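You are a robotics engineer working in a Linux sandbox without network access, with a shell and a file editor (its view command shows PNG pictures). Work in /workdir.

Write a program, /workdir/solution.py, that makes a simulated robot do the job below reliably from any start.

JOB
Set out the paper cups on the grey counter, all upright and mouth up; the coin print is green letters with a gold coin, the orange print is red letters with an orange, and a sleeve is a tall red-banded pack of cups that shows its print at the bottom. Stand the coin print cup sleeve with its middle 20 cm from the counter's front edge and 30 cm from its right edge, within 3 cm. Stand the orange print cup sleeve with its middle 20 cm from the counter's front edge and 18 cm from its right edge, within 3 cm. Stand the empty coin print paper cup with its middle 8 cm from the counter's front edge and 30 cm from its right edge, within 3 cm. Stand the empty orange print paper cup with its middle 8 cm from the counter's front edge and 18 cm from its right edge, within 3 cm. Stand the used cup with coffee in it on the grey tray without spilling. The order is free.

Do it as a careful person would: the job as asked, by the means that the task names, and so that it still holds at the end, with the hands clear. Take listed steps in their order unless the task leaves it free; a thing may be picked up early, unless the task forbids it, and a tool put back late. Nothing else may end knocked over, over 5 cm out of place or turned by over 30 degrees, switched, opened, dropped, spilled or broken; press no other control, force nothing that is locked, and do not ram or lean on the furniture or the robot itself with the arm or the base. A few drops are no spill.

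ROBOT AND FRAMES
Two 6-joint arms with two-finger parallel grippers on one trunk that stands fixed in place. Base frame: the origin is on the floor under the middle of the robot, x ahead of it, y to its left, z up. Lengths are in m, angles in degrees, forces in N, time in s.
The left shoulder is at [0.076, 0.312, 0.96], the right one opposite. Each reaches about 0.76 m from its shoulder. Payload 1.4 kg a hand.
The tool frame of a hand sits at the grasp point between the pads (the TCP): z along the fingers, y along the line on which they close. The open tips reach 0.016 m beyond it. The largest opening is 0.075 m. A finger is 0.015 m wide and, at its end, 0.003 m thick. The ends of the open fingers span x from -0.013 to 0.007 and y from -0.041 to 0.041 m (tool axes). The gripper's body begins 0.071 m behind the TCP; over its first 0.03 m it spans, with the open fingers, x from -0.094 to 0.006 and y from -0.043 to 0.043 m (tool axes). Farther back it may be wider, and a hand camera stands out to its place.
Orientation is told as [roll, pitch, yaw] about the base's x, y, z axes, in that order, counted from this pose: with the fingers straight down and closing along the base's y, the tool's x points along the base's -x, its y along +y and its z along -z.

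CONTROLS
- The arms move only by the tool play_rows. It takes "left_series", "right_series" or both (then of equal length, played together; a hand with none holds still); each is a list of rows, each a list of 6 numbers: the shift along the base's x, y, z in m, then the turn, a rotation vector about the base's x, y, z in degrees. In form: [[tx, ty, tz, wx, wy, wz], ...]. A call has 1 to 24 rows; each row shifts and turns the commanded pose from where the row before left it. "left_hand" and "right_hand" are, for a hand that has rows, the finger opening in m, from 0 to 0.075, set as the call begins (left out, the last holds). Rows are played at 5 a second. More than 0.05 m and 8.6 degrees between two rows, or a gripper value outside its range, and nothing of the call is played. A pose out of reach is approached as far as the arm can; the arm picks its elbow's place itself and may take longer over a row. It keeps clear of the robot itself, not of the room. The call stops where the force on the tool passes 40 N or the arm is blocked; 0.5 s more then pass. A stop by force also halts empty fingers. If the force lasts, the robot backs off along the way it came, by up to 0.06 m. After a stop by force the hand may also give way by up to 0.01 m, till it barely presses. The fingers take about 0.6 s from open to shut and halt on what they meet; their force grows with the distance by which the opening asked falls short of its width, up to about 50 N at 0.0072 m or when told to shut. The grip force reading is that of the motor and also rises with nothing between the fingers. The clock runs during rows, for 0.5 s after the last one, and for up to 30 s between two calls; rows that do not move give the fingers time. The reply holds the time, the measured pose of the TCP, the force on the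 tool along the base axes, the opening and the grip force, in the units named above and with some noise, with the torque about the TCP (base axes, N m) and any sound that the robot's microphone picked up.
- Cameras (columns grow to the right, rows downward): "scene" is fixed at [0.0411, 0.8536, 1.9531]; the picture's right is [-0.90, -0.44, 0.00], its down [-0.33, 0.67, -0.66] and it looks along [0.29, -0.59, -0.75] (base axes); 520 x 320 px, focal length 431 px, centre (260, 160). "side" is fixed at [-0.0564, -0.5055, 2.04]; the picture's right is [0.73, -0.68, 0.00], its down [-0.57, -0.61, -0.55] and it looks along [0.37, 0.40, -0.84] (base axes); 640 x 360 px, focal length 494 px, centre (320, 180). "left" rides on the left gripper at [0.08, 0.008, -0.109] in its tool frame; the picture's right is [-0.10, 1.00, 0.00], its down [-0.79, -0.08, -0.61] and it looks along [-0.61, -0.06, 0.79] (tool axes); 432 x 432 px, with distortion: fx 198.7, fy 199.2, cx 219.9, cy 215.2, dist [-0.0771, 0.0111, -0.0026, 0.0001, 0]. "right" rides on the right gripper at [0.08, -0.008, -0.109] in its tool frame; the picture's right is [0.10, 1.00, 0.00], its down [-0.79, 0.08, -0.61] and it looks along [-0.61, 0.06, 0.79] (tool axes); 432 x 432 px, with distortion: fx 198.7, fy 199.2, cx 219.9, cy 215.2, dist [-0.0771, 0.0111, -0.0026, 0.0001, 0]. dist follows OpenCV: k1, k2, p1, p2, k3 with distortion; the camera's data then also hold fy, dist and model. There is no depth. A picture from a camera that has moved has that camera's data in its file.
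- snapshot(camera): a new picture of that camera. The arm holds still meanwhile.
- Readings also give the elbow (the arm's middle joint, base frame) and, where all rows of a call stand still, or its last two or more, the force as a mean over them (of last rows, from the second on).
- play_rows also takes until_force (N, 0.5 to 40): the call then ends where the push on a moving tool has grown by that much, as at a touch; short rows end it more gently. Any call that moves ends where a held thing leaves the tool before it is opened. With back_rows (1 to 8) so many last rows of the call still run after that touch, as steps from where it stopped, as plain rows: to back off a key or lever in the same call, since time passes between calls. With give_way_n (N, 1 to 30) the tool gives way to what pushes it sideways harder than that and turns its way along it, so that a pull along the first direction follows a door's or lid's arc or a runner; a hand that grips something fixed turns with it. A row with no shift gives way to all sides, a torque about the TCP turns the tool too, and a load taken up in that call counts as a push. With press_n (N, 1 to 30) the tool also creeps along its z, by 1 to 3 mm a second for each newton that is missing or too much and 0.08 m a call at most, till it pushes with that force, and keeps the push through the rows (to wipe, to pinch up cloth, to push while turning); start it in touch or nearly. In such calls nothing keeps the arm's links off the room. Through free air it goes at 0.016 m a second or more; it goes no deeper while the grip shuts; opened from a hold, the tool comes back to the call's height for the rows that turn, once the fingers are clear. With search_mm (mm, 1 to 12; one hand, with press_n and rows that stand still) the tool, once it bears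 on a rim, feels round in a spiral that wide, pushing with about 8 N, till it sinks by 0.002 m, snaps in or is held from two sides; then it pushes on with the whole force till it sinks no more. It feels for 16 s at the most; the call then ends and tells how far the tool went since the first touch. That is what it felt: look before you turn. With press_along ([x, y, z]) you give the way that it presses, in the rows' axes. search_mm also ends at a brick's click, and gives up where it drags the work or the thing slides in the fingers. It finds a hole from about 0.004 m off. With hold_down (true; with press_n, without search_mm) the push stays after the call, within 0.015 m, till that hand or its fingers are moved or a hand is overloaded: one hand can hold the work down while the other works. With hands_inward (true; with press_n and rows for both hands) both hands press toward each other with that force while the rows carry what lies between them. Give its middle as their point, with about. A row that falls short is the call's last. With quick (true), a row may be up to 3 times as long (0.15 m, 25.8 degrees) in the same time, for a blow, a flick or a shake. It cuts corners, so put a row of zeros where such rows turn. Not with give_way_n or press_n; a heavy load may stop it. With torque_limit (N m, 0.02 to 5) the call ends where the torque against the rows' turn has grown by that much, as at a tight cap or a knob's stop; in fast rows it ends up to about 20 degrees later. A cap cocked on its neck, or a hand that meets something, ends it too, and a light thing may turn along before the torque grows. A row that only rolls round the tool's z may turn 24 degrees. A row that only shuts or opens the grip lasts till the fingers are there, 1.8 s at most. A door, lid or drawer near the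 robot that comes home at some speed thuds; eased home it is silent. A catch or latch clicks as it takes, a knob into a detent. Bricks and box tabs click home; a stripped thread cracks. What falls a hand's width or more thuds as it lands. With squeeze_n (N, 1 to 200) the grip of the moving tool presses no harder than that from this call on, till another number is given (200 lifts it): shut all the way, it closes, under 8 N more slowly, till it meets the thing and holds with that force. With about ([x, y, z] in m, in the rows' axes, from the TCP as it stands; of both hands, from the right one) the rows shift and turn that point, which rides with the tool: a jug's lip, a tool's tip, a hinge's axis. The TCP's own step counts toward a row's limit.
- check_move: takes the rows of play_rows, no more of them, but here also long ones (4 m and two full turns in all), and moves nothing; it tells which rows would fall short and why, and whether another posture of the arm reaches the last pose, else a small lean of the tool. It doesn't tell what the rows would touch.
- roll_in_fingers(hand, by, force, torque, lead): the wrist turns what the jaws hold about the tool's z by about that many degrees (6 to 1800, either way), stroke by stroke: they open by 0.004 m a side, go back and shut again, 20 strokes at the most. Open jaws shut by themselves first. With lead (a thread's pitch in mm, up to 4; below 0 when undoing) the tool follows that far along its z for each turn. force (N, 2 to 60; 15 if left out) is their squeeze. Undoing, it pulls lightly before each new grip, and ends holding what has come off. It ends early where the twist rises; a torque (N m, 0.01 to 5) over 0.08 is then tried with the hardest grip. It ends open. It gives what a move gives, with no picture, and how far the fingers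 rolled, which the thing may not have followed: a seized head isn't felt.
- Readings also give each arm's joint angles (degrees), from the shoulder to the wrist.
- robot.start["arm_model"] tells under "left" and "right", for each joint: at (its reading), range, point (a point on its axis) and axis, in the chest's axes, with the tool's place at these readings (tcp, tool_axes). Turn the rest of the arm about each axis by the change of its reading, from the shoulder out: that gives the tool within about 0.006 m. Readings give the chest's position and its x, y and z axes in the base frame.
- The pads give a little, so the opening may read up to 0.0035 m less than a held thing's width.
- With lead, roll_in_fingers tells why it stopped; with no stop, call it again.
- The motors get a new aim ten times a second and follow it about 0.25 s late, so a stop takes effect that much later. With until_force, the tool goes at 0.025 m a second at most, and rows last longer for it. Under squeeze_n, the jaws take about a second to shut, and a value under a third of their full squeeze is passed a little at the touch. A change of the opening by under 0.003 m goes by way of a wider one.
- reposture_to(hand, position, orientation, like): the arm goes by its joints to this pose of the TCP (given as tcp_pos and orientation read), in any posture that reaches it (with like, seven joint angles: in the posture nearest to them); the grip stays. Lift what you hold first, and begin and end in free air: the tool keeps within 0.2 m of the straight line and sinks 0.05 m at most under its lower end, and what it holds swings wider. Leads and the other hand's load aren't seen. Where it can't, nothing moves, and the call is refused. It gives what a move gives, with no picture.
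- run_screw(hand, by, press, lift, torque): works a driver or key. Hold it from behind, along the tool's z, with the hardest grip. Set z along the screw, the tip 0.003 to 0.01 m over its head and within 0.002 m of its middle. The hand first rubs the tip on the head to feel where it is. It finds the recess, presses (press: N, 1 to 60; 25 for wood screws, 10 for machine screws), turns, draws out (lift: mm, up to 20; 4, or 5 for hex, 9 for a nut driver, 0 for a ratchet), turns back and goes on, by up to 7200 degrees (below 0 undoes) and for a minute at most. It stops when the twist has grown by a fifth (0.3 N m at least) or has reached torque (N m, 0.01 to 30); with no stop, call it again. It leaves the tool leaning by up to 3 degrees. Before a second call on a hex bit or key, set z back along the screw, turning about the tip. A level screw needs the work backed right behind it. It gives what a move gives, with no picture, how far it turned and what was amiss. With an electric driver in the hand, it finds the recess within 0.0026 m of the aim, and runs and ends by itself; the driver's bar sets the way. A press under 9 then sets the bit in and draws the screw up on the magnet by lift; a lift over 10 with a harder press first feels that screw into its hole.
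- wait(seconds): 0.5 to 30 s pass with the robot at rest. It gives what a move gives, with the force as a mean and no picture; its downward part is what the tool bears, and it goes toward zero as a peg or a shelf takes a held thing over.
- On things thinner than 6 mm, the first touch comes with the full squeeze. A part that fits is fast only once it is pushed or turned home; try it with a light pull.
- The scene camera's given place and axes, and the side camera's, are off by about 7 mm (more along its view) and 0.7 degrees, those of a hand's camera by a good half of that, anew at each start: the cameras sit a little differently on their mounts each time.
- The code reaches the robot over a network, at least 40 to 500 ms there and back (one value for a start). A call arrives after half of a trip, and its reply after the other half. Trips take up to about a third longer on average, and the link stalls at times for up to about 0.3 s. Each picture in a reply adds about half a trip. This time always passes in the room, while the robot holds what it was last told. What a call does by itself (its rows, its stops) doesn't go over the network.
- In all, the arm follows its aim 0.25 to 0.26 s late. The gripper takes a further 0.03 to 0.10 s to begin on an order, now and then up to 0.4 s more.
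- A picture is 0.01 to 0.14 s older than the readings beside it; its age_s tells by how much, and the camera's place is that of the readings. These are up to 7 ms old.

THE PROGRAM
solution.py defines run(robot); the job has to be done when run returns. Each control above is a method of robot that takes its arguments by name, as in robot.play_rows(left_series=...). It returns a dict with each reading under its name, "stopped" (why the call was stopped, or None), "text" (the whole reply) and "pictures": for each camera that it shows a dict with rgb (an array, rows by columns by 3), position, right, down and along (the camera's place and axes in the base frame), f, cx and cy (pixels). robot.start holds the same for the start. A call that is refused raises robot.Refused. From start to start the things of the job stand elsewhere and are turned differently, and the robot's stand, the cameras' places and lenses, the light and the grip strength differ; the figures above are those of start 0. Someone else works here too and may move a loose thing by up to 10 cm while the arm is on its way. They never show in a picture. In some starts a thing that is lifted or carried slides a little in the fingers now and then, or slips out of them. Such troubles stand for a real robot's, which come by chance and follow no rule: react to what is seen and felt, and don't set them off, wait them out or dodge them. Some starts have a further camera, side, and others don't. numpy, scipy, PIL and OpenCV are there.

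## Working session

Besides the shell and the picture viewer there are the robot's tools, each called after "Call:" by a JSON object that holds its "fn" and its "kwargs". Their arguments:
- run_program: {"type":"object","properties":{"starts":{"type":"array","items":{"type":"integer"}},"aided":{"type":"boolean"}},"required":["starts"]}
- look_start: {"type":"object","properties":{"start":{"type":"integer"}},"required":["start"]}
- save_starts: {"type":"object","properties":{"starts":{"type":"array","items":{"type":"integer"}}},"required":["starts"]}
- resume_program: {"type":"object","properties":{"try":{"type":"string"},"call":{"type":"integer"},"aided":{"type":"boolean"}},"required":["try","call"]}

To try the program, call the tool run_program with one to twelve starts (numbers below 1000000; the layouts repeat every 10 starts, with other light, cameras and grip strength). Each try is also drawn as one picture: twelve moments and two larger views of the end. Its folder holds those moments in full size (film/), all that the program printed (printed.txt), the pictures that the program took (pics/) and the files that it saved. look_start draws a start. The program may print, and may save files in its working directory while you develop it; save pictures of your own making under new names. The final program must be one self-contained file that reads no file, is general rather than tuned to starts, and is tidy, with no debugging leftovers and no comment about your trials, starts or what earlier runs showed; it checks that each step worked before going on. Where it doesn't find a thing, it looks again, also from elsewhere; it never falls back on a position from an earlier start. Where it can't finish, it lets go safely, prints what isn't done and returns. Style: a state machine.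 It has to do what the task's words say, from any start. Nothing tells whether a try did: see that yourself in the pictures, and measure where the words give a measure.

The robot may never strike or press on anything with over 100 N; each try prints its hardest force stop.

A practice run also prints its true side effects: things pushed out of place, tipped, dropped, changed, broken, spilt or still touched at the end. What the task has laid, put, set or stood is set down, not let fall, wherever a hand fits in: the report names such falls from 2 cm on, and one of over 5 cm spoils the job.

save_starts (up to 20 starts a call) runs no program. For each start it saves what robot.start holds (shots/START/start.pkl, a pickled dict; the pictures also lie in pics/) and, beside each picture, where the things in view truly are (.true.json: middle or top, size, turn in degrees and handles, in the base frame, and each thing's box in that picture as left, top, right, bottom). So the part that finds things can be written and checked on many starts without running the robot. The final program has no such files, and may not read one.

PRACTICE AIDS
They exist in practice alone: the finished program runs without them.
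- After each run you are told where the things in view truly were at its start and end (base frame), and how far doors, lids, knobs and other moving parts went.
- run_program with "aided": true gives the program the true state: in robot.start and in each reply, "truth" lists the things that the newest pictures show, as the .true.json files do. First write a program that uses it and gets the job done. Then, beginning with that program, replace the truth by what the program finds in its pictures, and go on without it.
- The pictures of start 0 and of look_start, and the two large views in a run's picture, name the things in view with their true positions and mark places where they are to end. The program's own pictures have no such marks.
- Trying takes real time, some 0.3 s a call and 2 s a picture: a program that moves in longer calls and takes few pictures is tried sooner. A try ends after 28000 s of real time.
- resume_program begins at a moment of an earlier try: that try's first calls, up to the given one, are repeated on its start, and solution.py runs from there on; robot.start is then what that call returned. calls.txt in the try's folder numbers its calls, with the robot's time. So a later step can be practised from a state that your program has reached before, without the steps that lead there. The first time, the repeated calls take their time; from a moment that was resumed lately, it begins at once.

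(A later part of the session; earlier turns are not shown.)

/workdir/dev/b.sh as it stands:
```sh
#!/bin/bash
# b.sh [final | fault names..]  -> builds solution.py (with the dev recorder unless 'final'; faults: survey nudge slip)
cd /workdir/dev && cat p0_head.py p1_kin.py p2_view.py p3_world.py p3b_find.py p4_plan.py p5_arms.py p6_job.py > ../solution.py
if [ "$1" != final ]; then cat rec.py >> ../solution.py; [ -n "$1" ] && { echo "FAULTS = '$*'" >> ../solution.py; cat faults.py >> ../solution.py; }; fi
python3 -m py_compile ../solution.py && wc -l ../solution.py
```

```bash
cd /workdir; cat dev/p5_arms.py; cat dev/p4_plan.py
```

```text
# ---------------------------------------------------------------- moving the arms

BACKLASH = np.radians([0.22, 0.22, 0.45, 0.42, 0.32, 0.23])   # by this much friction holds each joint behind its aim
STRETCHED_BACKLASH = np.radians([0, 0.72, 0.1, 0, 0, 0])      # and by this much more on a stretched arm
TAKE_UP, MOST_LEAD = np.radians(0.15), np.radians(2)
FAST, STEADY, SLOW, CREEP = 0.04, 0.018, 0.01, 0.005     # paces in m a row
TURN_PER_METRE = np.radians(190)
OPEN, SHUT = 0.075, 0.045
NIP, NIP_SQUEEZE = 0.0028, 25


class Stopped(Exception):
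    """A move was cut short."""


class Arms:
    """Moves the arms along joint paths, leading each joint by what friction and load hold it back."""

    def __init__(self, robot, world):
        self.robot, self.world, self.reply = robot, world, robot.start
        self.aim = self.readings()
        self.lead = {side: np.zeros(6) for side in SIDES}
        self.stray = {side: np.zeros(6) for side in SIDES}   # what each hand's last picture adds to the arm's model

    def joints(self, side):
        return inverse(self.world.shoulder[side], *read_pose(self.reply, side))

    def readings(self):
        return {side: self.joints(side) for side in SIDES}

    def width(self, side):
        return self.reply[side + "_gripper_width"]

    def is_open(self, side):
        return self.width(side) > OPEN - 0.002 and self.reply[side + "_grasp_force"] < 3

    def pose(self, side):
        tcp, axes = self.world.true_pose(side, self.joints(side))
        return tcp + self.stray[side][:3], turn(self.stray[side][3:]) @ axes

    def joints_for(self, side, tcp, axes):
        return self.world.joints_for(side, tcp - self.stray[side][:3], turn(-self.stray[side][3:]) @ axes)

    def play(self, side, rows, **options):
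        for first in range(0, len(rows), 24):
            self.reply = self.robot.play_rows(**{side + "_series": rows[first:first + 24]}, **options)
            if self.reply["stopped"] or "out of reach" in self.reply["text"]:
                self.aim[side] = self.joints(side)
                raise Stopped(self.reply["stopped"] or "out of reach")

    def rest(self):
        self.reply = self.robot.wait(seconds=1.0)

    def set_fingers(self, side, width, **options):
        self.play(side, [[0.0] * 6] * 7, **{side + "_hand": width}, **options)

    def open_fingers(self, side):
        """Opens a hand. It does not stir for an order close to its opening, so a very wide hold is nipped tighter first."""
        for _ in range(5):
            self.set_fingers(side, OPEN)
            if self.is_open(side):
                return
            if self.width(side) > OPEN - 0.0035:
                self.set_fingers(side, self.width(side) - NIP, squeeze_n=NIP_SQUEEZE)
        raise Stopped("the fingers did not open")

    def follow(self, side, path, pace):
        """Goes through these joint readings, starting and ending softly."""
        corners = np.vstack([self.joints(side), path])
        wanted = np.vstack([*np.linspace(corners[:-1], corners[1:], 25, endpoint=False, axis=1), corners[-1]])
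        reach = np.linalg.norm(forward(0, wanted[1:])[0][:, :2], axis=1, keepdims=True)
        backlashes = BACKLASH + ramp(reach, 0.27, 0.62) * STRETCHED_BACKLASH
        lag, aims = self.aim[side] - wanted[0], [self.aim[side]]
        for step, joints, backlash in zip(np.diff(wanted, axis=0), wanted[1:], backlashes):
            lag = lag + (self.lead[side] + backlash * np.sign(step) - lag) * (1 - np.exp(-np.abs(step) / TAKE_UP))
            aims.append(joints + lag)
        steps = self.rows(side, np.array(aims))
        lengths = np.maximum(np.linalg.norm(steps[:, :3], axis=1), np.radians(np.linalg.norm(steps[:, 3:], axis=1)) / TURN_PER_METRE)
        distance = np.concatenate([[0], np.cumsum(lengths + 1e-9)])
        time = np.linspace(0, 2 * np.pi, int(1.35 * distance[-1] / pace) + 2)
        marks = distance[-1] * (time - 0.4 * np.sin(time)) / (2 * np.pi)
        self.aim[side] = aims[-1]
        self.play(side, self.rows(side, np.transpose([np.interp(marks, distance, aim) for aim in np.transpose(aims)])).tolist())
        self.lead[side] = np.clip(self.lead[side] + 0.6 * (wanted[-1] - self.joints(side)), -MOST_LEAD, MOST_LEAD)

    def rows(self, side, aims):
        tcp, axes = forward(self.world.shoulder[side], aims)
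        return np.hstack([np.diff(tcp, axis=0), np.degrees(turn_of(axes[1:] @ axes[:-1].transpose(0, 2, 1)))])

    def line(self, side, tcp, axes, pace, within=np.inf):
        """Goes straight to a true pose, with a few more tries while the TCP misses it by more than `within`."""
        shares = np.linspace(0, 1, 5)[1:, None]
        for _ in range(4):
            start, turned = self.pose(side)
            poses = start + shares * (tcp - start), turn(shares * turn_of(axes @ turned.T)) @ turned
            self.follow(side, self.joints_for(side, *poses), pace)
            if np.linalg.norm(self.pose(side)[0] - tcp) < within:
                return

# ---------------------------------------------------------------- planning

GOALS = {"coin sleeve": (0.20, 0.30), "orange sleeve": (0.20, 0.18), "coin cup": (0.08, 0.30), "orange cup": (0.08, 0.18)}
PARK = {"left": np.radians([5, -45, 105, 70, 0, 0]), "right": np.radians([-5, -45, 105, 70, 0, 0])}
HEADINGS = np.radians(np.arange(-90, 90.1, 7.5))
CELL, STAND_OFF, HOVER, RISES = 0.015, 0.06, 0.012, (0.09, 0.2)
LIFT, LIFT_OVER_RIM = 0.018, 0.038
MARGINS = (0.03, 0.023, 0.018, 0.014, 0.011, 0.008, 0.005)
SHOULDER_ROOM = 0.09   # the hand's camera keeps this far from its own shoulder
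ON_TRAY = 0.055        # this far inside the tray's edge a cup stands clear of the rim
MOST_STATES = 800       # a search for an order gives up after so many layouts
TRAY = "tray"


@dataclass(frozen=True)
class Grip:
    """A hold from the side: the fingers' dip, the TCP's height over the foot and its lead past the thing's axis."""
    dip: float
    height: float
    lead: float
    cost: float

    def tool(self, poses, floor, back=0.0, rise=0.0):
        """TCP and tool axes for a thing at x, y with the hand at a heading."""
        tcp = at_height(poses[..., :2], floor + self.height + rise) + (self.lead - back) * level_direction(poses[..., 2])
        return tcp, pointing(poses[..., 2], np.radians(self.dip))


SLEEVE_GRIPS = (Grip(20, 0.062, -0.006, 0.0), Grip(13, 0.082, -0.011, 25.0))
CUP_GRIPS = (Grip(45, 0.04, -0.008, 0.0), Grip(32, 0.045, -0.002, 2.0), Grip(60, 0.045, -0.014, 3.0), Grip(21, 0.06, -0.005, 8.0))


@dataclass
class Transfer:
    """One thing taken by one arm along a path of x, y and heading."""
    thing: Thing
    side: str
    grip: Grip
    path: np.ndarray
    lift: float
    cost: float


def rounded(xy):
    return tuple(np.round(xy, 4).tolist())


def distance_out(across, above):
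    """Distance from a solid, given the distances from its side and from its top."""
    return np.hypot(np.maximum(across, 0), np.maximum(above, 0)) + np.minimum(np.maximum(across, above), 0)


def remembered(method):
    """Keeps what a method returns in its object's memory."""
    def recall(self, *arguments):
        key = (method, *arguments)
        if key not in self.memory:
            self.memory[key] = method(self, *arguments)
        return self.memory[key]
    return recall


class Planner:
    """Finds an order of transfers, and ways for the hand, that keep clear of everything as it now stands."""

    def __init__(self, world, tried=()):
        self.world, self.tried, self.memory = world, tried, {}
        self.places = {thing: rounded(world.xy(thing)) for thing in world.things}
        if "counter" in world.belief.index and world.things:
            corner, far = world.on_counter((0, 0)), max(x for x, _ in self.places.values())
            self.origin = corner + 0.02
            axes = [np.arange(self.origin[0], far + 2 * CELL, CELL), self.origin[1] + np.arange(0, 0.75, CELL), HEADINGS]
            self.cells = np.stack(np.meshgrid(*axes, indexing="ij"), -1)

    # --- clearance

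    def obstacles(self, places, but=None):
        """The tray and, as (x, y, top), the things at these places."""
        tops = [(*xy, round(self.world.floor_at(xy) + self.world.height(thing), 3))
                for thing, xy in places.items() if thing is not but]
        return tops + [TRAY] * (self.world.tray is not None)

    def low_balls(self, side, joints):
        """The balls from the forearm on; the upper arm stays high above the things."""
        centres, radii = self.world.balls(side, joints)
        return centres[..., 8:, :].astype(np.float32), radii[8:].astype(np.float32)

    def gap(self, balls, obstacle):
        """Least distance of each set of balls from an obstacle."""
        centres, radii = balls
        if obstacle == TRAY:
            room = self.world.tray_room(centres[..., :2])
            across, top = np.maximum(-room, room - 0.03), COUNTER_Z + TRAY_RIM
        else:
            across, top = np.hypot(centres[..., 0] - obstacle[0], centres[..., 1] - obstacle[1]) - BAND_RADIUS, obstacle[2]
        return (distance_out(across, centres[..., 2] - top) - radii).min(-1)

    def leeway(self, side, joints):
        """How far these readings are from a stretched arm and from the robot's own body; -1 where out of bounds."""
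        shoulder, inward = self.world.shoulder[side], 1 if side == "right" else -1
        points, (tcp, axes) = arm_points(shoulder, joints), forward(shoulder, joints)
        slack = UPPER_ARM + FOREARM - np.linalg.norm(points[..., 2, :] - points[..., 0, :], axis=-1)
        room = np.linalg.norm(tcp + axes @ HAND_BALLS[-1, :3] - shoulder, axis=-1) - SHOULDER_ROOM
        wrist = points[..., 3, :]
        free = (joint_room(joints) > 0) & (np.hypot(wrist[..., 0], wrist[..., 1]) > 0.22)
        for point in (wrist, tcp):   # the other arm is parked there
            free &= (point[..., 0] > 0.36) | (inward * point[..., 1] < 0.16)
        return np.where(free, np.minimum(slack, room), -1.0)

    def path_gap(self, side, path):
        """Least clearance along straight pieces between these joint readings."""
        joints = np.linspace(path[:-1], path[1:], 12)
        balls = self.world.balls(side, joints)
        return min([self.leeway(side, joints).min()] + [self.gap(balls, obstacle).min() for obstacle in self.obstacles(self.places)])

    @remembered
    def sweep(self, side, grip, xy):
        """Per heading and rise: the way in from the parking pose as joint readings, its balls and its leeway."""
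        poses, floor = np.column_stack([np.tile(xy, (len(HEADINGS), 1)), HEADINGS]), self.world.floor_at(xy)
        stages = [[(STAND_OFF + 0.015, rise), (STAND_OFF, HOVER), (0, 0)] for rise in RISES]
        tools = [[grip.tool(poses, floor, *stage) for stage in way] for way in stages]
        tcp, axes = (np.moveaxis([[tool[k] for tool in way] for way in tools], 2, 0) for k in (0, 1))
        joints = self.world.joints_for(side, tcp, axes)
        fine = np.concatenate([np.linspace(PARK[side], joints[:, :, 0], 10), np.linspace(joints[:, :, 0], joints[:, :, 1], 6),
                               np.linspace(joints[:, :, 1], joints[:, :, 2], 5)])
        return joints, self.low_balls(side, fine), self.leeway(side, fine).min(0)

    @remembered
    def sweep_gap(self, side, grip, xy, obstacle):
        return self.gap(self.sweep(side, grip, xy)[1], obstacle).min(0)

    def access(self, side, grip, xy, obstacles):
        """Per heading and rise: the clearance on the way in to a thing at xy, or out again."""
        return np.min([self.sweep(side, grip, xy)[2]] + [self.sweep_gap(side, grip, xy, obstacle) for obstacle in obstacles], 0)

    @remembered
    def carry_space(self, side, grip, lift):
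        """Per cell, with a lifted thing: the arm's leeway, its balls where it has any, and the strain on its joints."""
        joints = self.world.joints_for(side, *grip.tool(self.cells, COUNTER_Z, rise=lift - 0.008))
        leeway = self.leeway(side, joints).astype(np.float32)
        return leeway, self.low_balls(side, joints[leeway > 0]), ramp(joint_room(joints), 0.35, 0)

    def load_gap(self, xy, lift, obstacle):
        """Distance of a lifted thing at these places from an obstacle."""
        if obstacle != TRAY:
            return np.linalg.norm(xy - obstacle[:2], axis=1) - 2 * BAND_RADIUS
        return -self.world.tray_room(xy) - FOOT_RADIUS - 0.003 + (lift >= LIFT_OVER_RIM)

    @remembered
    def carry_gap(self, side, grip, lift, obstacle):
        leeway, balls, _ = self.carry_space(side, grip, lift)
        reach, gaps = leeway > 0, leeway.copy()
        gaps[reach] = np.min([leeway[reach], self.gap(balls, obstacle), self.load_gap(self.cells[reach][:, :2], lift, obstacle)], 0)
        return gaps

    def around(self, xy):
        """Index of the four columns of cells round a place."""
        i, j = np.clip((np.subtract(xy, self.origin) // CELL).astype(int), 0, np.array(self.cells.shape[:2]) - 2)
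        return np.s_[i:i + 2, j:j + 2]

    # --- single transfers

    def options(self, places, thing, target, margin):
        """The arms and grips that can do a transfer, with their clearances at its ends and in between."""
        obstacles, ends = self.obstacles(places, thing), (places[thing], target)
        lift = LIFT_OVER_RIM if max(map(self.world.floor_at, ends)) > COUNTER_Z else LIFT
        for grip, side in itertools.product(SLEEVE_GRIPS if thing.sleeve else CUP_GRIPS, SIDES):
            access = [self.access(side, grip, xy, obstacles).max(1) for xy in ends]
            if min(gaps.max() for gaps in access) >= margin:
                carry = np.min([self.carry_gap(side, grip, lift, obstacle) for obstacle in obstacles], 0)
                labels = ndimage.label(carry >= margin)[0]
                regions = [labels[self.around(xy)][..., gaps >= margin] for xy, gaps in zip(ends, access)]
                if np.intersect1d(*regions).any():
                    yield side, grip, lift, access, carry

    def route(self, thing, target, margin, side, grip, lift, access, carry):
        """The cheapest path through the free cells: short, roomy, easy on the joints and unlike those tried before."""
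        def crowding(gaps):
            return np.where(gaps >= margin, 4 * ramp(gaps, 0.05, 0) ** 3, np.inf)

        toll = 0.01 + crowding(carry) + self.carry_space(side, grip, lift)[2] ** 2
        steps = np.linalg.norm(np.moveaxis(np.indices((3, 3, 3)) - 1, 0, -1), axis=-1) * 0.3
        first, last = (np.full(toll.shape, np.inf) for _ in range(2))
        for end, xy, gaps in zip((first, last), (self.places[thing], target), access):
            end[self.around(xy)] = 5 * (crowding(gaps) + toll[self.around(xy)])
        for old in self.tried:
            if (old.thing, old.side, old.grip) == (thing, side, grip):
                first += 8 * ramp(np.abs(HEADINGS - old.path[0, 2]), 0.4, 0)
        cost, before = last, None
        while not np.array_equal(cost, before):
            cost, before = np.minimum(cost, ndimage.grey_erosion(cost, structure=-steps, mode="nearest") + toll), cost
        trail = [np.unravel_index(np.argmin(cost + first), cost.shape)]
        total, padded = (cost + first).min(), np.pad(cost, 1, constant_values=np.inf)
        while cost[trail[-1]] < last[trail[-1]]:
            near = padded[tuple(slice(k, k + 3) for k in trail[-1])] + steps
            near[1, 1, 1] = np.inf
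            trail.append(tuple(np.add(trail[-1], np.unravel_index(np.argmin(near), near.shape)) - 1))
        path = np.array([self.cells[cell] for cell in trail + trail[-1:] * (len(trail) == 1)])
        path[0, :2], path[-1, :2] = self.places[thing], target
        for _ in range(2):
            path[1:-1] = (path[:-2] + 2 * path[1:-1] + path[2:]) / 4
        return Transfer(thing, side, grip, path, lift, total + grip.cost)

    def transfer(self, thing, target, margin):
        routes = [self.route(thing, target, margin, *option) for option in self.options(self.places, thing, target, margin)]
        return min(routes, key=lambda route: route.cost)

    def way(self, transfer):
        """Joint readings over the stand-off from a transfer's thing, through which the hand comes from its parking pose."""
        xy, heading = self.places[transfer.thing], np.argmin(np.abs(HEADINGS - transfer.path[0, 2]))
        gaps = self.access(transfer.side, transfer.grip, xy, self.obstacles(self.places, transfer.thing))[heading]
        return self.sweep(transfer.side, transfer.grip, xy)[0][heading, np.argmax(np.minimum(gaps, 0.04)), 0]

    def way_out(self, side, joints):
        """The roomiest path of joint readings from here to the parking pose."""
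        tcp, axes = self.world.true_pose(side, joints)
        ahead = unit(np.cross(axes[:, 1], UP))
        paths = [np.array([self.world.joints_for(side, tcp + rise * UP - back * ahead, axes), PARK[side]])
                 for rise in (RISES[0] - HOVER, RISES[1] - HOVER, 0.02) for back in (0.015, 0.06, 0.0)]
        return max(paths, key=lambda path: min(self.path_gap(side, np.vstack([0.8 * joints + 0.2 * path[0], path])), 0.03))

    def way_down(self, transfer, pose):
        """The part of a transfer's path from this pose to the nearest place where its thing can be stood and left."""
        side, path, obstacles = transfer.side, transfer.path, self.obstacles(self.places, transfer.thing)

        def gaps(back, rise):
            balls = self.world.balls(side, self.world.joints_for(side, *transfer.grip.tool(path, COUNTER_Z, back, rise)))
            return np.min([self.gap(balls, obstacle) for obstacle in obstacles], 0)

        steps, here = np.arange(len(path)), np.argmin(np.linalg.norm((path - pose) * (1, 1, 0.1), axis=1))
        passing = np.min([gaps(0, transfer.lift)] + [self.load_gap(path[:, :2], transfer.lift, each) for each in obstacles], 0)
        regions = ndimage.label((passing > 0.002) | (steps == here))[0]
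        leaving = np.min([passing] + [gaps(share * STAND_OFF, share * HOVER) for share in (0, 0.5, 1)], 0)
        room = self.world.tray_room(path[:, :2])
        on_rim = (room > -FOOT_RADIUS - 0.008) & (room < ON_TRAY)
        last = np.argmin(np.abs(steps - here) + 40 * ramp(leaving, 0.015, 0) + 100 * on_rim + 200 * (regions != regions[here]))
        return path[here:last + 1] if last >= here else path[last:here + 1][::-1]

    # --- the order of transfers

    def targets(self, thing):
        """Where a thing may end: its place on the counter, or a few places on the near part of the tray."""
        if thing.role != COFFEE:
            return [rounded(self.world.on_counter(GOALS[thing.role]))]
        spots = self.world.tray[:2] + grid((-0.09, 0.09), (-0.045, 0.0), 0.045) @ flat_turn(self.world.tray[2]).T
        spots = spots[spots[:, 0] < 0.66]
        return [rounded(xy) for xy in spots[np.argsort(np.abs(spots - (0.53, spots[:, 1].min())).sum(1))][:3]]

    def spare_places(self, places, thing):
        """Free places on the counter, out of the way of the goals, where a thing may wait."""
        spots = self.cells[2::4, 2::4, 0, :2].reshape(-1, 2)
        taken = [self.world.on_counter(goal) for goal in GOALS.values()] + [xy for other, xy in places.items() if other is not thing]
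        room = np.min([np.linalg.norm(spots - xy, axis=1) for xy in taken], 0)
        free = (room > 0.11) & (self.world.tray_room(spots) < -0.05) & (self.world.from_edges(spots)[:, 1] < 0.48)
        free &= np.linalg.norm(spots - places[thing], axis=1) > 0.05
        return [rounded(xy) for xy in spots[free][np.argsort(-room[free])[:8]]]

    def order(self, places, todo, margin, detours, tried):
        """A list of (thing, target) that finishes the job with this many stops at spare places, or None."""
        if not todo:
            return []
        state = (tuple(places.values()), detours)
        if state in tried or len(tried) > MOST_STATES:
            return None
        tried.add(state)
        moves = [(thing, target, 0) for thing in todo for target in self.targets(thing)]
        unmoved = [thing for thing in places if places[thing] == self.places[thing]]
        moves += [(thing, xy, 1) for thing in unmoved if detours for xy in self.spare_places(places, thing)]
        for thing, target, detour in moves:
            if any(self.options(places, thing, target, margin)):
                left = [other for other in todo if other is not thing] + [thing] * detour
                rest = self.order({**places, thing: target}, left, margin, detours - detour, tried)
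                if rest is not None:
                    return [(thing, target)] + rest
        return None

    def next_transfer(self, todo):
        """The first transfer of the roomiest order; without one, any transfer that puts a thing in its place."""
        searches = [(margin, 0) for margin in MARGINS[:5]] + [(MARGINS[3], 1)] + [(margin, 0) for margin in MARGINS[5:]]
        searches += [(MARGINS[5], 1), (MARGINS[5], 2)]
        for wanted in [todo] + [[thing] for thing in todo]:
            for margin, detours in searches:
                order = self.order(self.places, wanted, margin, detours, set())
                if order:
                    return self.transfer(*order[0], margin)
        return None
```

```bash
cd /workdir; cat dev/p3_world.py
```

```text
# ---------------------------------------------------------------- the world as the pictures show it

SIDES = ("left", "right")
TRAY_HALF, TRAY_RIM, TRAY_FLOOR = np.array([0.215, 0.16]), 0.022, 0.004
EDGE_INSET = 0.004   # the counter's lit top ends this far inside its edges
WORK_AREA = ((0.24, 0.90), (-0.55, 0.62))
HAND_STRAY = np.array([0.0022] * 3 + [np.radians(0.4)] * 3)
FIXED_STRAY = np.array([0.0007] * 3 + [np.radians(0.03)] * 3)
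COARSE, FINE = (4, 3, 2.5, 2, 1.5, 1.5, 1, 1), (2, 1.5, 1.5, 1, 1)


def grid(xs, ys, step):
    return np.stack(np.meshgrid(np.arange(xs[0], xs[1] + 1e-6, step), np.arange(ys[0], ys[1] + 1e-6, step)), -1).reshape(-1, 2)


def patch(middle, radius, step):
    return middle + grid((-radius, radius), (-radius, radius), step)


def at_height(xy, z):
    return np.concatenate([xy, np.broadcast_to(z, np.shape(xy)[:-1])[..., None]], -1)


def flat_turn(angle):
    return about(2, angle)[..., :2, :2]


def rectangle_room(xy, half):
    over = np.abs(xy) - half
    return -np.linalg.norm(np.maximum(over, 0), axis=-1) - np.minimum(over.max(-1), 0)


class Belief:
    """Named groups of numbers with a joint covariance; a fit moves `value`, `accept` makes it the new prior."""

    def __init__(self):
        self.index = {}
        self.mean = self.value = np.zeros(0)
        self.cov = self.fitted = np.zeros((0, 0))

    def __getitem__(self, key):
        return self.value[self.index[key]]

    def reset(self, key, value, spread):
        if key not in self.index:
            self.index[key] = slice(len(self.mean), len(self.mean) + len(value))
            self.mean, self.value = np.append(self.mean, value), np.append(self.value, value)
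            self.cov = np.pad(self.cov, (0, len(value)))
        own = self.index[key]
        self.mean[own] = self.value[own] = value
        self.cov[own], self.cov[:, own] = 0, 0
        self.cov[own, own] = spread if np.ndim(spread) == 2 else np.diag(np.square(spread))
        self.fitted = self.cov.copy()

    def loosen(self, key, spread):
        self.cov[self.index[key], self.index[key]] += np.diag(np.square(spread))

    def accept(self):
        self.mean, self.cov = self.value.copy(), self.fitted.copy()


@dataclass
class Match:
    xy: np.ndarray
    quality: float
    sight: float


@dataclass(eq=False)
class Thing:
    """A cup or a sleeve; its place and height are kept in the belief."""
    sleeve: bool
    role: str = ""
    floor: float = COUNTER_Z
    held: bool = False
    moved: bool = False   # found in a new place, where it has yet to be measured from all cameras
    alarms: int = 0       # how often it has seemed to be gone from its place
    inks: np.ndarray = field(default_factory=lambda: np.zeros(2))   # green and red print seen
    coffee: float = 0.0


class World:
    """Cups, sleeves, counter and tray, together with the errors of the arms' readings and of the cameras."""

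    def __init__(self, start):
        self.belief = Belief()
        self.things = []
        self.tray = None
        self.colour = {}
        self.shoulder, self.given_mount, self.mount = {}, {}, {}
        self.mount_shifts = {side: [] for side in SIDES}
        self.random = np.random.default_rng(0)
        for side in SIDES:
            joints = start["arm_model"][side]["point"]
            self.shoulder[side] = np.add(start["chest position"], [joints[0][0], joints[0][1], joints[1][2]])
            tcp, axes = read_pose(start, side)
            view = View(side, start["pictures"][side])
            self.given_mount[side] = axes.T @ (view.eye - tcp), axes.T @ view.axes
            self.belief.reset(side, np.zeros(9), self.arm_prior(side))
        self.fixed = sorted(name for name in start["pictures"] if name not in SIDES)
        for name in self.fixed:
            self.belief.reset(name, np.zeros(6), [0.007] * 3 + [np.radians(0.6)] * 3)

    # --- arms: offsets of the six joints and a shift of the shoulder

    def arm_prior(self, side):
        """Joint offsets of a few degrees that leave the TCP nearly right when the fingers point down."""
        self.belief.reset(side, np.zeros(9), np.ones(9))
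        cov = np.diag(np.square([*np.radians([0.7, 1.0, 1.6, 4.5, 2.2, 2.2]), 0.025, 0.012, 0.012]))
        slope = self.arm_slope(side, np.radians([0, 25, 95, 60, 0, 0]))[:3]
        return cov - cov @ slope.T @ np.linalg.inv(slope @ cov @ slope.T + 0.007 ** 2 * np.eye(3)) @ slope @ cov

    def true_pose(self, side, joints):
        """Where the tool truly is at these joint readings."""
        errors = self.belief[side]
        return forward(self.shoulder[side] + errors[6:], joints + errors[:6])

    def balls(self, side, joints):
        errors = self.belief[side]
        return robot_balls(self.shoulder[side] + errors[6:], joints + errors[:6])

    def joints_for(self, side, tcp, axes):
        """The joint readings at which the tool truly has this pose."""
        errors = self.belief[side]
        return inverse(self.shoulder[side] + errors[6:], tcp, axes) - errors[:6]

    def arm_slope(self, side, joints):
        """How the tool's shift and turn depend on the arm's errors."""
        tcp, axes = self.true_pose(side, joints + 1e-5 * np.eye(7, 6, -1))
        change = np.hstack([tcp[1:] - tcp[0], turn_of(axes[1:] @ axes[0].T)]).T / 1e-5
        return np.hstack([change, np.eye(6, 3)])

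    # --- pictures

    def view(self, name, picture, joints, openings):
        """Prepares a picture; joints and openings hold the readings of both arms."""
        view = View(name, picture)
        if name in SIDES:
            offset, lens = self.given_mount[name]
            axes = view.axes @ lens.T
            tcp = view.eye - axes @ offset
            view.joints = inverse(self.shoulder[name], tcp, axes)
            if len(self.mount_shifts[name]) < 3:
                self.mount_shifts[name].append(calibrate_mount(view, (tcp, axes)))
                self.mount[name] = offset + np.median(self.mount_shifts[name], 0), lens
        self.place(view)
        for side in SIDES:
            if side == name:
                view.block_own_hand(openings[side])
            else:
                view.block(*self.balls(side, joints[side]))
        view.read_colours(self.counter_colour(view))
        return view

    def counter_colour(self, view):
        """The colour that this picture gives to the lit counter round the known things."""
        places = grid(*WORK_AREA, 0.01)
        if self.standing():
            distance = np.min([np.linalg.norm(places - self.xy(thing), axis=1) for thing in self.standing()], 0)
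            places = places[(distance > 0.06) & (distance < 0.16)]
        spots = at_height(places, COUNTER_Z)
        colours = read(view.rgb, view.project(spots))[self.in_sight(view, spots)]
        if len(colours) > 100 or view.name not in self.colour:
            colours = colours if len(colours) > 100 else view.rgb.reshape(-1, 3)[::37]
            light = colours.mean(1)
            self.colour[view.name] = np.median(colours[light >= np.percentile(light, 65)], 0)
        return self.colour[view.name]

    def place(self, view):
        """Puts a view at its believed pose; returns how that pose depends on the belief."""
        if view.joints is None:
            errors = self.belief[view.name] + view.stray
            view.eye = view.pivot = view.given[0] + errors[:3]
            view.axes = turn(errors[3:]) @ view.given[1]
            return np.eye(6)
        tcp, axes = self.true_pose(view.name, view.joints)
        view.tool = tcp, axes = tcp + view.stray[:3], turn(view.stray[3:]) @ axes
        offset, lens = self.mount[view.name]
        view.eye, view.axes, view.pivot = tcp + axes @ offset, axes @ lens, tcp
        return self.arm_slope(view.name, view.joints)

    def xy(self, thing):
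        return self.belief[thing][:2].copy()

    def foot(self, thing):
        return at_height(self.xy(thing), thing.floor)

    def height(self, thing):
        return self.belief[thing][2]

    def standing(self):
        return [thing for thing in self.things if not thing.held]

    def put(self, thing, xy, spread):
        """Forgets where a thing was and takes it to stand near xy."""
        known = thing in self.belief.index
        height = self.height(thing) if known else SLEEVE_HEIGHT if thing.sleeve else CUP_HEIGHT
        self.belief.reset(thing, [*xy, height], [spread, spread, (0.001 if known else 0.004) if thing.sleeve else 0.0002])
        thing.floor = self.floor_at(xy)

    def in_sight(self, view, points, but=None):
        seen = view.shows(view.project(points))
        for other in self.things:
            if other is not but:
                seen &= ~crosses(view.eye, points, self.foot(other), self.height(other), BAND_RADIUS + 0.002)[1]
        return seen

    # --- counter and tray

    def on_counter(self, place):
        """Base x and y of a place given by its distances from the counter's front and right edges."""
        counter = self.belief["counter"]
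        return counter[:2] + np.asarray(place) @ flat_turn(counter[2]).T

    def from_edges(self, xy):
        counter = self.belief["counter"]
        return (xy - counter[:2]) @ flat_turn(counter[2])

    def tray_room(self, xy):
        """Distance inward from the tray's outer edge; below zero outside it."""
        return rectangle_room((xy - self.tray[:2]) @ flat_turn(self.tray[2]), TRAY_HALF)

    def floor_at(self, xy):
        return COUNTER_Z + TRAY_FLOOR * (self.tray is not None and self.tray_room(xy) > 0)

    # --- fitting outlines to edges

    def outlines(self, view):
        """For each thing and the counter: its outline and how the points move with its numbers."""
        for thing in self.standing():
            pieces = outline(view.eye, self.foot(thing), self.height(thing))
            motion = np.tile(np.eye(3), (len(pieces[0]), 1, 1))
            motion[:, 2, 2] = (pieces[0][:, 2] - thing.floor) / self.height(thing)
            yield thing, pieces, motion
        if "counter" in self.belief.index:
            spots = at_height(self.on_counter(EDGE_INSET + np.array([[0, 0.01], [0, 0.42], [0.01, 0], [0.42, 0]])), COUNTER_Z)
            pieces = join([stretch(*spots[:2], 40, (-1, 0, 0), BRIGHT_INSIDE), stretch(*spots[2:], 40, (0, -1, 0), BRIGHT_INSIDE)])
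            motion = np.tile(np.eye(3), (80, 1, 1))
            motion[:, :, 2] = np.cross(UP, pieces[0] - at_height(self.belief["counter"][:2], COUNTER_Z))
            yield "counter", pieces, motion

    def fit(self, views, spreads=FINE):
        """Moves the belief until the outlines lie on the edges in these views."""
        belief, count = self.belief, len(self.belief.mean)
        prior = np.linalg.inv(belief.cov)
        for spread in spreads:
            info, drive = np.pad(prior, (0, 6 * len(views))), np.pad(prior @ (belief.mean - belief.value), (0, 6 * len(views)))
            for k, view in enumerate(views):
                own = slice(count + 6 * k, count + 6 * k + 6)
                stiffness = (FIXED_STRAY if view.joints is None else HAND_STRAY) ** -2
                info[own, own] += np.diag(stiffness)
                drive[own] -= stiffness * view.stray
                pose_slope = self.place(view)
                view.support = {}
                for key, (points, tangents, outward, sort), motion in self.outlines(view):
                    seen = self.in_sight(view, points, key)
                    if seen.sum() < 8:
                        continue
                    points = points[seen]
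                    uv, normal = view.normals(points, tangents[seen], outward[seen])
                    offset, trust = view.find_edges(uv, normal, sort[seen], spread)
                    view.support[key] = seen.mean(), trust.mean()
                    pull = view.pull(points, normal)
                    slope = np.zeros((len(points), len(drive)))
                    slope[:, own] = -np.hstack([pull, np.cross(points - view.pivot, pull)])
                    slope[:, belief.index[view.name]] = slope[:, own] @ pose_slope
                    slope[:, belief.index[key]] = np.einsum("ni,nij->nj", pull, motion[seen])
                    weighed = slope.T * trust / (1.5 * spread) ** 2
                    info += weighed @ slope
                    drive += weighed @ offset
            cov = np.linalg.inv(info)
            step = cov @ drive
            belief.value, belief.fitted = belief.value + step[:count], cov[:count, :count]
            for view, change in zip(views, step[count:].reshape(-1, 6)):
                view.stray = view.stray + change
        for view in views:
            self.place(view)

    # --- searching by colour

    @staticmethod
    def probes(eye, feet, sleeve):
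        """Points on and beside things at these places: (points, weight, whether they test the band's red)."""
        ahead = unit((feet - eye) * (1, 1, 0))[:, None]
        aside = np.cross(UP, ahead)

        def spots(offsets):
            offsets = np.array(list(offsets))
            return feet[:, None] + offsets[:, :1] * ahead + offsets[:, 1:2] * aside + offsets[:, 2:] * UP

        def hoops(heights, radius, angles):
            return spots((-radius(z) * np.cos(a), radius(z) * np.sin(a), z) for z in heights for a in np.radians(angles))

        def beside(heights, radius):
            return spots((0, s * radius(z), z) for z in heights for s in (-1, 1))

        front = (-90, -40, 0, 40, 90)
        groups = [(hoops((0.006, 0.024, 0.042, 0.06), lambda z: 0.88 * wall_radius(z), front), 0.5 if sleeve else 0.7, False),
                  (beside((0.015, 0.04, 0.065), lambda z: 1.3 * wall_radius(z)), -0.15, False)]
        if sleeve:
            groups += [(hoops((0.128, 0.146, 0.164), lambda z: 0.88 * BAND_RADIUS, front), 0.5, True),
                       (beside((0.135, 0.155), lambda z: 1.3 * BAND_RADIUS), -0.15, True)]
        else:
            groups.append((hoops((0.074,), lambda z: 0.85 * RIM_RADIUS, range(0, 360, 45)), 0.3, False))
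        return groups

    def cover(self, view, but=None):
        """Distance to the known things at each pixel; zero where their own paper or band explains the colour."""
        depth = np.full(view.blocked.shape, 9.0, np.float32)
        hoop = level_direction(np.linspace(0, 2 * np.pi, 16, endpoint=False))
        parts = []
        for thing in self.things:
            if thing is not but:
                foot, top = self.foot(thing), self.height(thing)
                parts.append((0.0, foot, (0, FOOT_RADIUS), (CUP_HEIGHT, RIM_RADIUS)))
                if thing.sleeve:
                    parts.append((np.hypot(*(foot - view.eye)[:2]), foot, (CUP_HEIGHT, BAND_RADIUS), (top, BAND_RADIUS)))
                    parts.append((0.0, foot, *((share * top, BAND_RADIUS) for share in BAND_SPAN)))
        for distance, foot, *ends in sorted(parts, key=lambda part: -part[0]):
            uv = view.project(np.vstack([foot + z * UP + (radius + 0.002) * hoop for z, radius in ends]))
            if uv.min() > -999:
                cv2.fillConvexPoly(depth, cv2.convexHull(np.clip(uv, -2000, 2000).round().astype(np.int32)), float(distance))
        return depth

    def likeness(self, view, places, thing):
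        """How much this view shows such a thing at each place (1 fully, below 0 not), and the share of it in sight."""
        feet, depth = at_height(places, thing.floor), self.cover(view, thing)
        distance = np.linalg.norm(places - view.eye[:2], axis=1)[:, None]
        score = share = 0
        for points, weight, band in self.probes(view.eye, feet, thing.sleeve):
            uv = view.project(points)
            free = view.shows(uv) & (read(depth, uv) > distance)
            value = read(view.band if band else view.cup, uv)
            score = score + weight * ((value if weight > 0 else np.maximum(value, 0)) * free).mean(1)
            share = share + max(weight, 0) * free.mean(1)
        return score, share

    def sharpness(self, view, places, thing):
        """How well such a thing's outline lies on edges at each of these close places, and the share in sight."""
        middle = places.mean(0)
        height = self.height(thing) if thing in self.things else SLEEVE_HEIGHT if thing.sleeve else CUP_HEIGHT
        points, tangents, outward, sort = outline(view.eye, at_height(middle, self.floor_at(middle)), height)
        seen = self.in_sight(view, points, thing)
        if not seen.any():
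            return np.zeros(len(places)), 0.0
        normal = view.normals(points[seen], tangents[seen], outward[seen])[1]
        uv = view.project(points[seen] + at_height(places - middle, 0.0)[:, None])
        return view.edge_strength(uv, normal, sort[seen])[1].mean(1), seen.mean()

    def match(self, views, thing, xy, radius=0.012):
        """The best place for the thing close to xy, how good it looks there, and in how many views' worth."""
        places = patch(xy, radius, 0.0015)
        total, quality, sight = np.zeros(len(places)), 0.0, 0.0
        for view in views:
            edges, share = self.sharpness(view, places, thing)
            if share > 0.2:
                score = 0.4 * self.likeness(view, places, thing)[0] + 2 * (edges - 0.3) * share
                total, quality, sight = total + score, quality + score.max(), sight + share
        return Match(places[np.argmax(total)], quality / (sight + 0.15), sight)

    def search(self, views, thing, places):
        """The best match for the thing at any of these places."""
        for other in self.standing():
            if other is not thing:
                places = places[np.linalg.norm(places - self.xy(other), axis=1) > 0.062]
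        score = sum(self.likeness(view, places, thing)[0] for view in views)
        matches = []
        for _ in range(6):
            best = places[np.argmax(score)]
            matches.append(self.match(views, thing, best))
            score[np.linalg.norm(places - best, axis=1) < 0.025] = -np.inf
        return max(matches, key=lambda match: match.quality)

    def align(self, view):
        """Coarse search, within the doubt about a view's pose, for the pose that puts the things on their colours."""
        groups = [group for thing in self.standing() for group in self.probes(view.eye, self.foot(thing)[None], thing.sleeve)]
        slope, own = self.place(view), self.belief.index[view.name]
        doubt = 1.5 * slope @ self.belief.fitted[own, own] @ slope.T + np.diag(2 * (HAND_STRAY if view.name in SIDES else FIXED_STRAY) ** 2)
        cov, stiffness = doubt, np.linalg.inv(doubt)
        for blur, count in ((5, 1500), (4, 500), (3, 300), (2, 300), (1.5, 300)):
            maps = [cv2.GaussianBlur(np.maximum(image, 0), (0, 0), blur) for image in (view.cup, view.band)]
            tries = self.random.multivariate_normal(np.zeros(6), cov, count)
            total = view.stray + tries
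            score = -0.01 * np.einsum("ni,ij,nj->n", total, stiffness, total)
            for points, weight, band in groups:
                moved = (points - view.pivot - tries[:, None, :3]) @ turn(tries[:, 3:]) + view.pivot
                uv = view.project(moved)
                score += weight * (1 + band) * ((read(maps[band], uv) - 0.3) * view.shows(uv)).mean(1)
            best = tries[np.argsort(-score)[:20]]
            view.stray = view.stray + best.mean(0)
            cov = 1.5 * np.cov(best.T) + 0.003 * doubt
            self.place(view)
```

```bash
cd /workdir; cat dev/p3b_find.py; cat dev/rec.py dev/brief.sh; dev/b.sh nudge
```

```text
# ---------------------------------------------------------------- finding and following things

COFFEE = "used cup"
PLAIN, CLEAR, FAINT = 0.85, 0.72, 0.12   # qualities of a match: beyond doubt, good enough, and no match
IN_SIGHT = 0.45                          # so much of an outline has to be in sight for a match to count
NUDGE = 0.13                             # how far from its last place a thing is looked for
MOST_ALARMS = 4                          # a thing that seems to move more often is judged only from all cameras together
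PLAY = 0.003                             # a held thing's rim is this much wider than the opening reads


class Scene(World):
    """The world together with the searches that fill it and keep it up to date."""

    def discover(self, views):
        """Searches the work area afresh for two sleeves and three cups; what shows poorly is left out."""
        self.things = []
        for sleeve in (True, True, False, False, False):
            thing = Thing(sleeve)
            match = self.search(views, thing, grid(*WORK_AREA, 0.008))
            if match.quality > CLEAR and match.sight > 0.5:
                self.things.append(thing)
                self.put(thing, match.xy, 0.03)

    def edge_line(self, views, origin, yaws, outward, span):
        """The best of the counter edges at these yaws: its distance out from the origin, its yaw and its score."""
        distances = np.arange(0.03, 0.36, 0.002)
        out = level_direction(yaws + outward)[:, None, None]
        along = np.cross(UP, out)
        points = at_height(origin, COUNTER_Z) + distances[:, None, None] * out + np.linspace(*span, 30)[:, None] * along
        total = 0
        for view in views:
            uv, normal = view.normals(points, along, out)
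            inside = ramp(read(view.light, view.project(points - 0.015 * out)), 0.5, 0.75)
            score = ((view.edge_strength(uv, normal, BRIGHT_INSIDE)[1] * inside - 0.2) * self.in_sight(view, points)).mean(-1)
            total = total + ndimage.maximum_filter1d(score, 3) + 0.2 * score
        k, i = np.unravel_index(np.argmax(total), total.shape)
        return distances[i], yaws[k], total[k, i]

    def find_counter(self, views):
        """Finds the counter's front and right edges, outward from the things; returns whether both are plain."""
        places = np.array([self.xy(thing) for thing in self.things])
        origin = places.min(0) + 0.02
        ahead, yaw, front = self.edge_line(views, origin, np.radians(np.arange(-8, 8.1, 0.5)), np.pi, (-0.33, 0.0))
        aside, _, right = self.edge_line(views, origin, yaw + np.radians([-1, 0, 1]), -np.pi / 2, (0.02 - ahead, 0.36 - ahead))
        self.belief.reset("counter", [*(origin - flat_turn(yaw) @ (ahead, aside)), yaw], [0.02, 0.02, 0.05])
        return min(front, right) > 0.5

    def tray_scores(self, views):
        """Poses of the tray (x, y and yaw) and how well each fits a dull grey rectangle on the lighter counter."""
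        step, yaws = 0.01, np.radians(np.arange(-20, 20.1, 2))
        places = grid((0.2, 0.95), (-0.3, 0.95), step)
        spots, dull, sight = np.array([at_height(places, COUNTER_Z + z) for z in (0, TRAY_RIM)]), 0.0, 0.0
        for view in views:
            uv, seen = view.project(spots), self.in_sight(view, spots).all(0)
            dull = dull + seen * (read(view.grey, uv) * (2 * ramp(read(view.light, uv), 0.9, 0.72) - 1)).min(0)
            sight = sight + seen
        dull = (dull / (sight + 0.3) * (self.from_edges(places).min(1) > 0.01)).reshape(np.unique(places[:, 1]).size, -1)
        stencil, scores = patch(np.zeros(2), 30 * step, step), []
        for yaw in yaws:
            room = rectangle_room(stencil @ flat_turn(yaw), TRAY_HALF)
            weight = np.where(room > 0, 1 + 2 * (room < 0.04), -3.0 * (room > -0.04)).reshape(61, 61)
            scores.append(cv2.filter2D(dull, -1, weight / np.abs(weight).sum(), borderType=cv2.BORDER_CONSTANT))
        return np.vstack([at_height(places, yaw) for yaw in yaws]), np.ravel(scores)

    def find_tray(self, views):
        """Finds the tray; returns whether it is plain."""
        poses, scores = self.tray_scores(views)
        self.tray = poses[np.argmax(scores)] if scores.max() > 0.35 else None
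        return self.tray is not None

    def read_prints(self, view):
        """Adds what this view shows of each thing's inks and of dark coffee in its mouth."""
        for thing in self.standing():
            if view.support.get(thing, (0, 0))[1] > 0.55:
                foot = self.foot(thing)
                facing = np.arctan2(*(view.eye - foot)[1::-1])
                heights = np.linspace(0.038, 0.057, 8)[:, None, None]
                wall = foot + heights * UP + wall_radius(heights) * level_direction(facing + np.linspace(-1.1, 1.1, 30))
                sharp = min(view.focal[0] / np.linalg.norm(view.eye - foot) / 600, 1.0) ** 2
                inks = read(view.inks, view.project(wall)) * self.in_sight(view, wall, thing)[..., None]
                thing.inks += sharp * inks.mean((0, 1))
                mouth = at_height(patch(foot[:2], 0.02, 0.004), thing.floor + CUP_HEIGHT)
                dark = ramp(read(view.light, view.project(mouth)), 0.4, 0.25) * self.in_sight(view, mouth, thing)
                thing.coffee = max(thing.coffee, dark.mean())

    def name_things(self):
        """Gives each thing its role, by the coffee and the green ink seen; returns whether that is beyond doubt."""
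        def green(thing):
            return thing.inks[0] / (thing.inks.sum() + 0.01)

        used, *cups = sorted((thing for thing in self.things if not thing.sleeve), key=lambda thing: -thing.coffee)
        used.role, sure = COFFEE, used.coffee > cups[0].coffee + 0.15
        for kind, pair in (("cup", cups), ("sleeve", [thing for thing in self.things if thing.sleeve])):
            orange, coin = sorted(pair, key=green)
            orange.role, coin.role = "orange " + kind, "coin " + kind
            sure &= green(coin) > 2 * green(orange) + 0.1
        return sure

    def survey(self, views):
        """Works out the whole layout from these views; returns what could not be made out, or None."""
        for count, view in enumerate(views, 1):
            if count > 1:
                self.align(view)
            self.fit(views[:count], COARSE)
        self.discover(views)
        self.fit(views, COARSE)
        if len(self.things) < 5 or sum(thing.sleeve for thing in self.things) != 2:
            return "two upright sleeves and three upright cups"
        if not self.find_counter(views):
            return "the counter's edges"
        self.fit(views, COARSE)
        if not self.find_tray(views):
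            return "the tray"
        for thing in self.things:
            self.put(thing, self.xy(thing), 0.03)
        self.fit(views)
        for view in views:
            self.read_prints(view)
        return None if self.name_things() else "the prints and the coffee"

    def presence(self, views, thing):
        """How the thing shows at its place, and the views that count for it: not those that graze the counter from afar."""
        xy = self.xy(thing)
        views = [view for view in views if view.eye[2] > COUNTER_Z + 0.12 or np.linalg.norm(view.eye[:2] - xy) < 0.28]
        return self.match(views, thing, xy, radius=0.003), views

    def shift_of(self, views, thing):
        """Checks a thing's place; where it has gone, takes on the new one. Returns how far, inf if it is lost."""
        old, (here, views) = self.xy(thing), self.presence(views, thing)
        if here.sight == 0 or here.quality > PLAIN:
            return 0.0
        there = self.search(views, thing, patch(old, NUDGE, 0.006))
        if there.sight > IN_SIGHT and there.quality > max(PLAIN, here.quality + 0.4):
            self.put(thing, there.xy, 0.01)
            thing.alarms, thing.moved = thing.alarms + 1, True
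            return np.linalg.norm(there.xy - old)
        if here.sight > IN_SIGHT and here.quality < FAINT:
            thing.alarms += 1
            return np.inf
        return 0.0

    def tray_shift(self, views):
        """Checks the tray's place; where it has gone, takes on the new one. Returns how far."""
        poses, scores = self.tray_scores(views)
        distances, best = np.linalg.norm(poses[:, :2] - self.tray[:2], axis=1), np.argmax(scores)
        if scores[best] < max(0.25, scores[distances < 0.016].max() + 0.05):
            return 0.0
        self.tray = poses[best]
        return distances[best]

    def settle(self, views):
        """Fits new views with and without a coarse search first, and keeps what puts more outline on edges."""
        fits = []
        for search in (True, False):
            self.belief.value = self.belief.mean.copy()
            for view in views:
                view.stray = np.zeros(6)
                if search and view.name in SIDES:
                    self.align(view)
            self.fit(views, COARSE)
            support = sum(share * (trust - 0.3) for view in views for share, trust in view.support.values())
            fits.append((support, self.belief.value, [view.stray for view in views]))
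        _, self.belief.value, strays = max(fits, key=lambda fit: fit[0])
        for view, stray in zip(views, strays):
            view.stray = stray
        self.fit(views, FINE[-1:])

    def track(self, views):
        """Takes in new views; returns the farthest that a thing has been moved, inf if one is lost."""
        self.settle(views)
        watched = [thing for thing in self.standing() if thing.alarms < MOST_ALARMS or len(views) > 2]
        watched.sort(key=lambda thing: self.presence(views, thing)[0].quality)
        shift = max([self.tray_shift(views)] + [self.shift_of(views, thing) for thing in watched])
        if shift:
            self.fit(views, COARSE)
        self.belief.accept()
        return shift

    def hold(self, thing, foot):
        """Takes a thing to be in a hand, with its foot at this point."""
        self.put(thing, foot[:2], 0.01)
        thing.floor, thing.held = foot[2], True

    def find_held(self, view, thing, opening):
        """Where the foot of the thing in this view's hand is, and how clearly its outline shows there."""
        foot, across = self.foot(thing), view.tool[1][:, 1]
        frame = np.array([np.cross(across, UP), across, UP])
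        squash = max(1 - (opening + PLAY) / (2 * RIM_RADIUS), 0)   # the fingers press a cup oval
        for spans, step in ((((-15, 15), (-5, 5), (-45, 10)), 1.25), (((-2, 2),) * 3, 0.5)):
            points, tangents, outward, sort = outline(view.eye, foot, self.height(thing))
            points = points - squash * np.outer((points - foot) @ across, across)
            seen = view.shows(view.project(points))
            normal = view.normals(points[seen], tangents[seen], outward[seen])[1]
            shifts = np.array(list(itertools.product(*(np.arange(low, high + 0.1, step) for low, high in spans)))) @ frame / 1000
            uv = view.project(points[seen] + shifts[:, None])
            score = (view.edge_strength(uv, normal, sort[seen])[1] * view.shows(uv)).sum(1) / max(seen.sum(), 20)
            best = np.argmax(score - 4 * np.linalg.norm(shifts, axis=1))
            foot = foot + shifts[best]
        return foot, score[best]


# ================= DEV ONLY: recorder and log =================
import pickle, time as _time, traceback
np.set_printoptions(precision=3, suppress=True, linewidth=200)
_LOG = open('log.txt', 'w')
def log(*a): print(*a, file=_LOG, flush=True)
def _mm(x): return (np.asarray(x) * 1000).round(1)
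class _Rec:
    def __init__(s, robot): s.r = robot; s.start = robot.start; s.Refused = robot.Refused; s.calls = []; s.truth = {}; s.n = 0
    def _do(s, name, kw):
        r = getattr(s.r, name)(**kw); s.calls.append((name, kw, dict(r, pictures={c: {k: v for k, v in p.items() if k != 'rgb'} for c, p in r.get('pictures', {}).items()})))
        if r.get('heard') or r.get('stopped'): log('   !! call', len(s.calls), 'heard', r.get('heard'), 'stopped', r.get('stopped'))
        return r
    def play_rows(s, **kw): return s._do('play_rows', kw)
    def snapshot(s, **kw):
        r = s._do('snapshot', kw); s.n += 1
        for t in r.get('truth', []):
            if 'cup sleeve' in t['name'] or 'paper cup' in t['name']: s.truth.setdefault(s.n, []).append(t)
        return r
    def wait(s, **kw): return s._do('wait', kw)
def _wrap(cls, name, after):
    f = getattr(cls, name)
    def g(self, *a, **k):
        r = f(self, *a, **k); after(self, r, *a, **k); return r
    setattr(cls, name, g)
def _err(w, t):
    T = [x for n in range(_R.n - 3, _R.n + 1) for x in _R.truth.get(n, []) if ('sleeve' in x['name']) == t.sleeve]
    if not T: return ''
    x = min(T[::-1], key=lambda x: round(np.linalg.norm(x['centre'][:2] - w.xy(t)), 2))
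    return 'err %s z %.1f tilt %s' % (_mm(w.xy(t) - x['centre'][:2]), 1000 * (x['centre'][2] - x['size'][2] / 2 - 0.9), x.get('tilt'))
def _state(self, r):
    log('== ->', r.name, 't=%.1f' % self.arms.reply['time_s'], 'call', len(_R.calls), 'real %.0f' % (_time.time() - _T0))
    w = self.world
    if r is State.PLAN and self.move is None or r in (State.REACH, State.END):
        for t in w.things: log('     %-14s' % t.role, w.xy(t), w.from_edges(w.xy(t)) if 'counter' in w.belief.index else '', t.inks, '%.2f' % t.coffee, _err(w, t))
        log('     tray', w.tray, 'counter', w.belief['counter'] if 'counter' in w.belief.index else None, [np.degrees(w.belief[h][:6]).round(1) for h in SIDES])
    if r is State.REACH:
        m = self.move; log('   MOVE', m.thing.role, m.side, 'dip', m.grip.dip, 'head', np.degrees(m.path[[0, -1], 2]), 'to', m.path[-1, :2], 'n', len(m.path), 'cost %.1f' % m.cost)
    if self.move and r in (State.LIFT, State.RELEASE, State.WITHDRAW): log('   width', self.arms.width(self.move.side), self.arms.reply[self.move.side + '_grasp_force'])
for _s in State:
    if _s is not State.END: _wrap(Job, _s.name.lower(), _state)
def _look(self, r, *cams):
    views, shift = r
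    for v in views: log('   look #%d' % (_R.n - len(views) + views.index(v) + 1), v.name, 'stray', _mm(v.stray[:3]), np.degrees(v.stray[3:]).round(1), ' '.join('%s:%.2f/%.2f' % (k if isinstance(k, str) else k.role[0] + k.role.split()[-1][0], *x) for k, x in v.support.items()))
    if shift: log('   SHIFT', shift)
    if self.move and len(cams) < 2: log('      target', _err(self.world, self.move.thing), 'miss', _mm(self.miss(0.0)[2]) if self.load is None else '')
_wrap(Job, 'look', _look)
def _line(self, r, side, tcp, axes, pace, within=0):
    a, A = self.pose(side); ahead = unit(np.cross(axes[:, 1], UP))
    log('   line', side[0], 'off', _mm([(a - tcp) @ ahead, (a - tcp) @ axes[:, 1], (a - tcp)[2]]), np.degrees(turn_of(A @ axes.T)).round(1), 'lead', np.degrees(self.lead[side]).round(1), 'w', self.width(side), 'F', self.reply[side + '_wrist_force'])
_wrap(Arms, 'line', _line)
def _follow(self, r, side, path, pace):
    if pace == STEADY: q = np.atleast_2d(path)[-1]; log('      leg off', _mm(forward(0, self.joints(side))[0] - forward(0, q)[0]), 'w', self.width(side))
_wrap(Arms, 'follow', _follow)
_wrap(Scene, 'find_held', lambda self, r, view, thing, o: log('   held: moved by', _mm(r[0] - self.foot(thing)), 'foot z %.1f' % (1000 * (r[0][2] - 0.9)), 'clear %.2f' % r[1]))
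_wrap(Scene, 'survey', lambda self, r, views: log('   survey', r, len(views), [' '.join('%.2f' % x[1] for x in v.support.values()) for v in views]))
_wrap(Scene, 'discover', lambda self, r, views: log('   discover', [(t.sleeve, self.xy(t)) for t in self.things]))
_wrap(Planner, 'transfer', lambda self, r, thing, target, margin: log('   margin', margin))
_m = Scene.match
def _match(self, views, thing, xy, radius=0.012):
    r = _m(self, views, thing, xy, radius)
    if thing in self.things and np.array_equal(xy, self.xy(thing)) and r.sight >= 0.45 and r.quality < 0.95: log('      weak/shifted', thing.role, 'q %.2f sight %.2f' % (r.quality, r.sight), _mm(r.xy - xy))
    return r
Scene.match = _match
def run(robot):
    global _R, _T0
    _R = _Rec(robot); _T0 = _time.time()
    try: Job(_R).run()
    except Exception: log(traceback.format_exc()); print(traceback.format_exc()[-600:])
    finally:
        if type(robot).__name__ != 'Replay': pickle.dump((dict(robot.start, pictures={c: {k: v for k, v in p.items() if k != 'rgb'} for c, p in robot.start['pictures'].items()}), _R.calls), open('rec.pkl', 'wb'))
#!/bin/bash
# brief.sh RUNDIR.. : short story of a run
for d in "$@"; do echo "##### $d"; grep -E "MOVE|FAULT|SHIFT|!!|survey|-> END|Error|RECOVER" $d/log.txt | cut -c1-130; cat $d/printed.txt | cut -c1-250; done
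1742 ../solution.py
```

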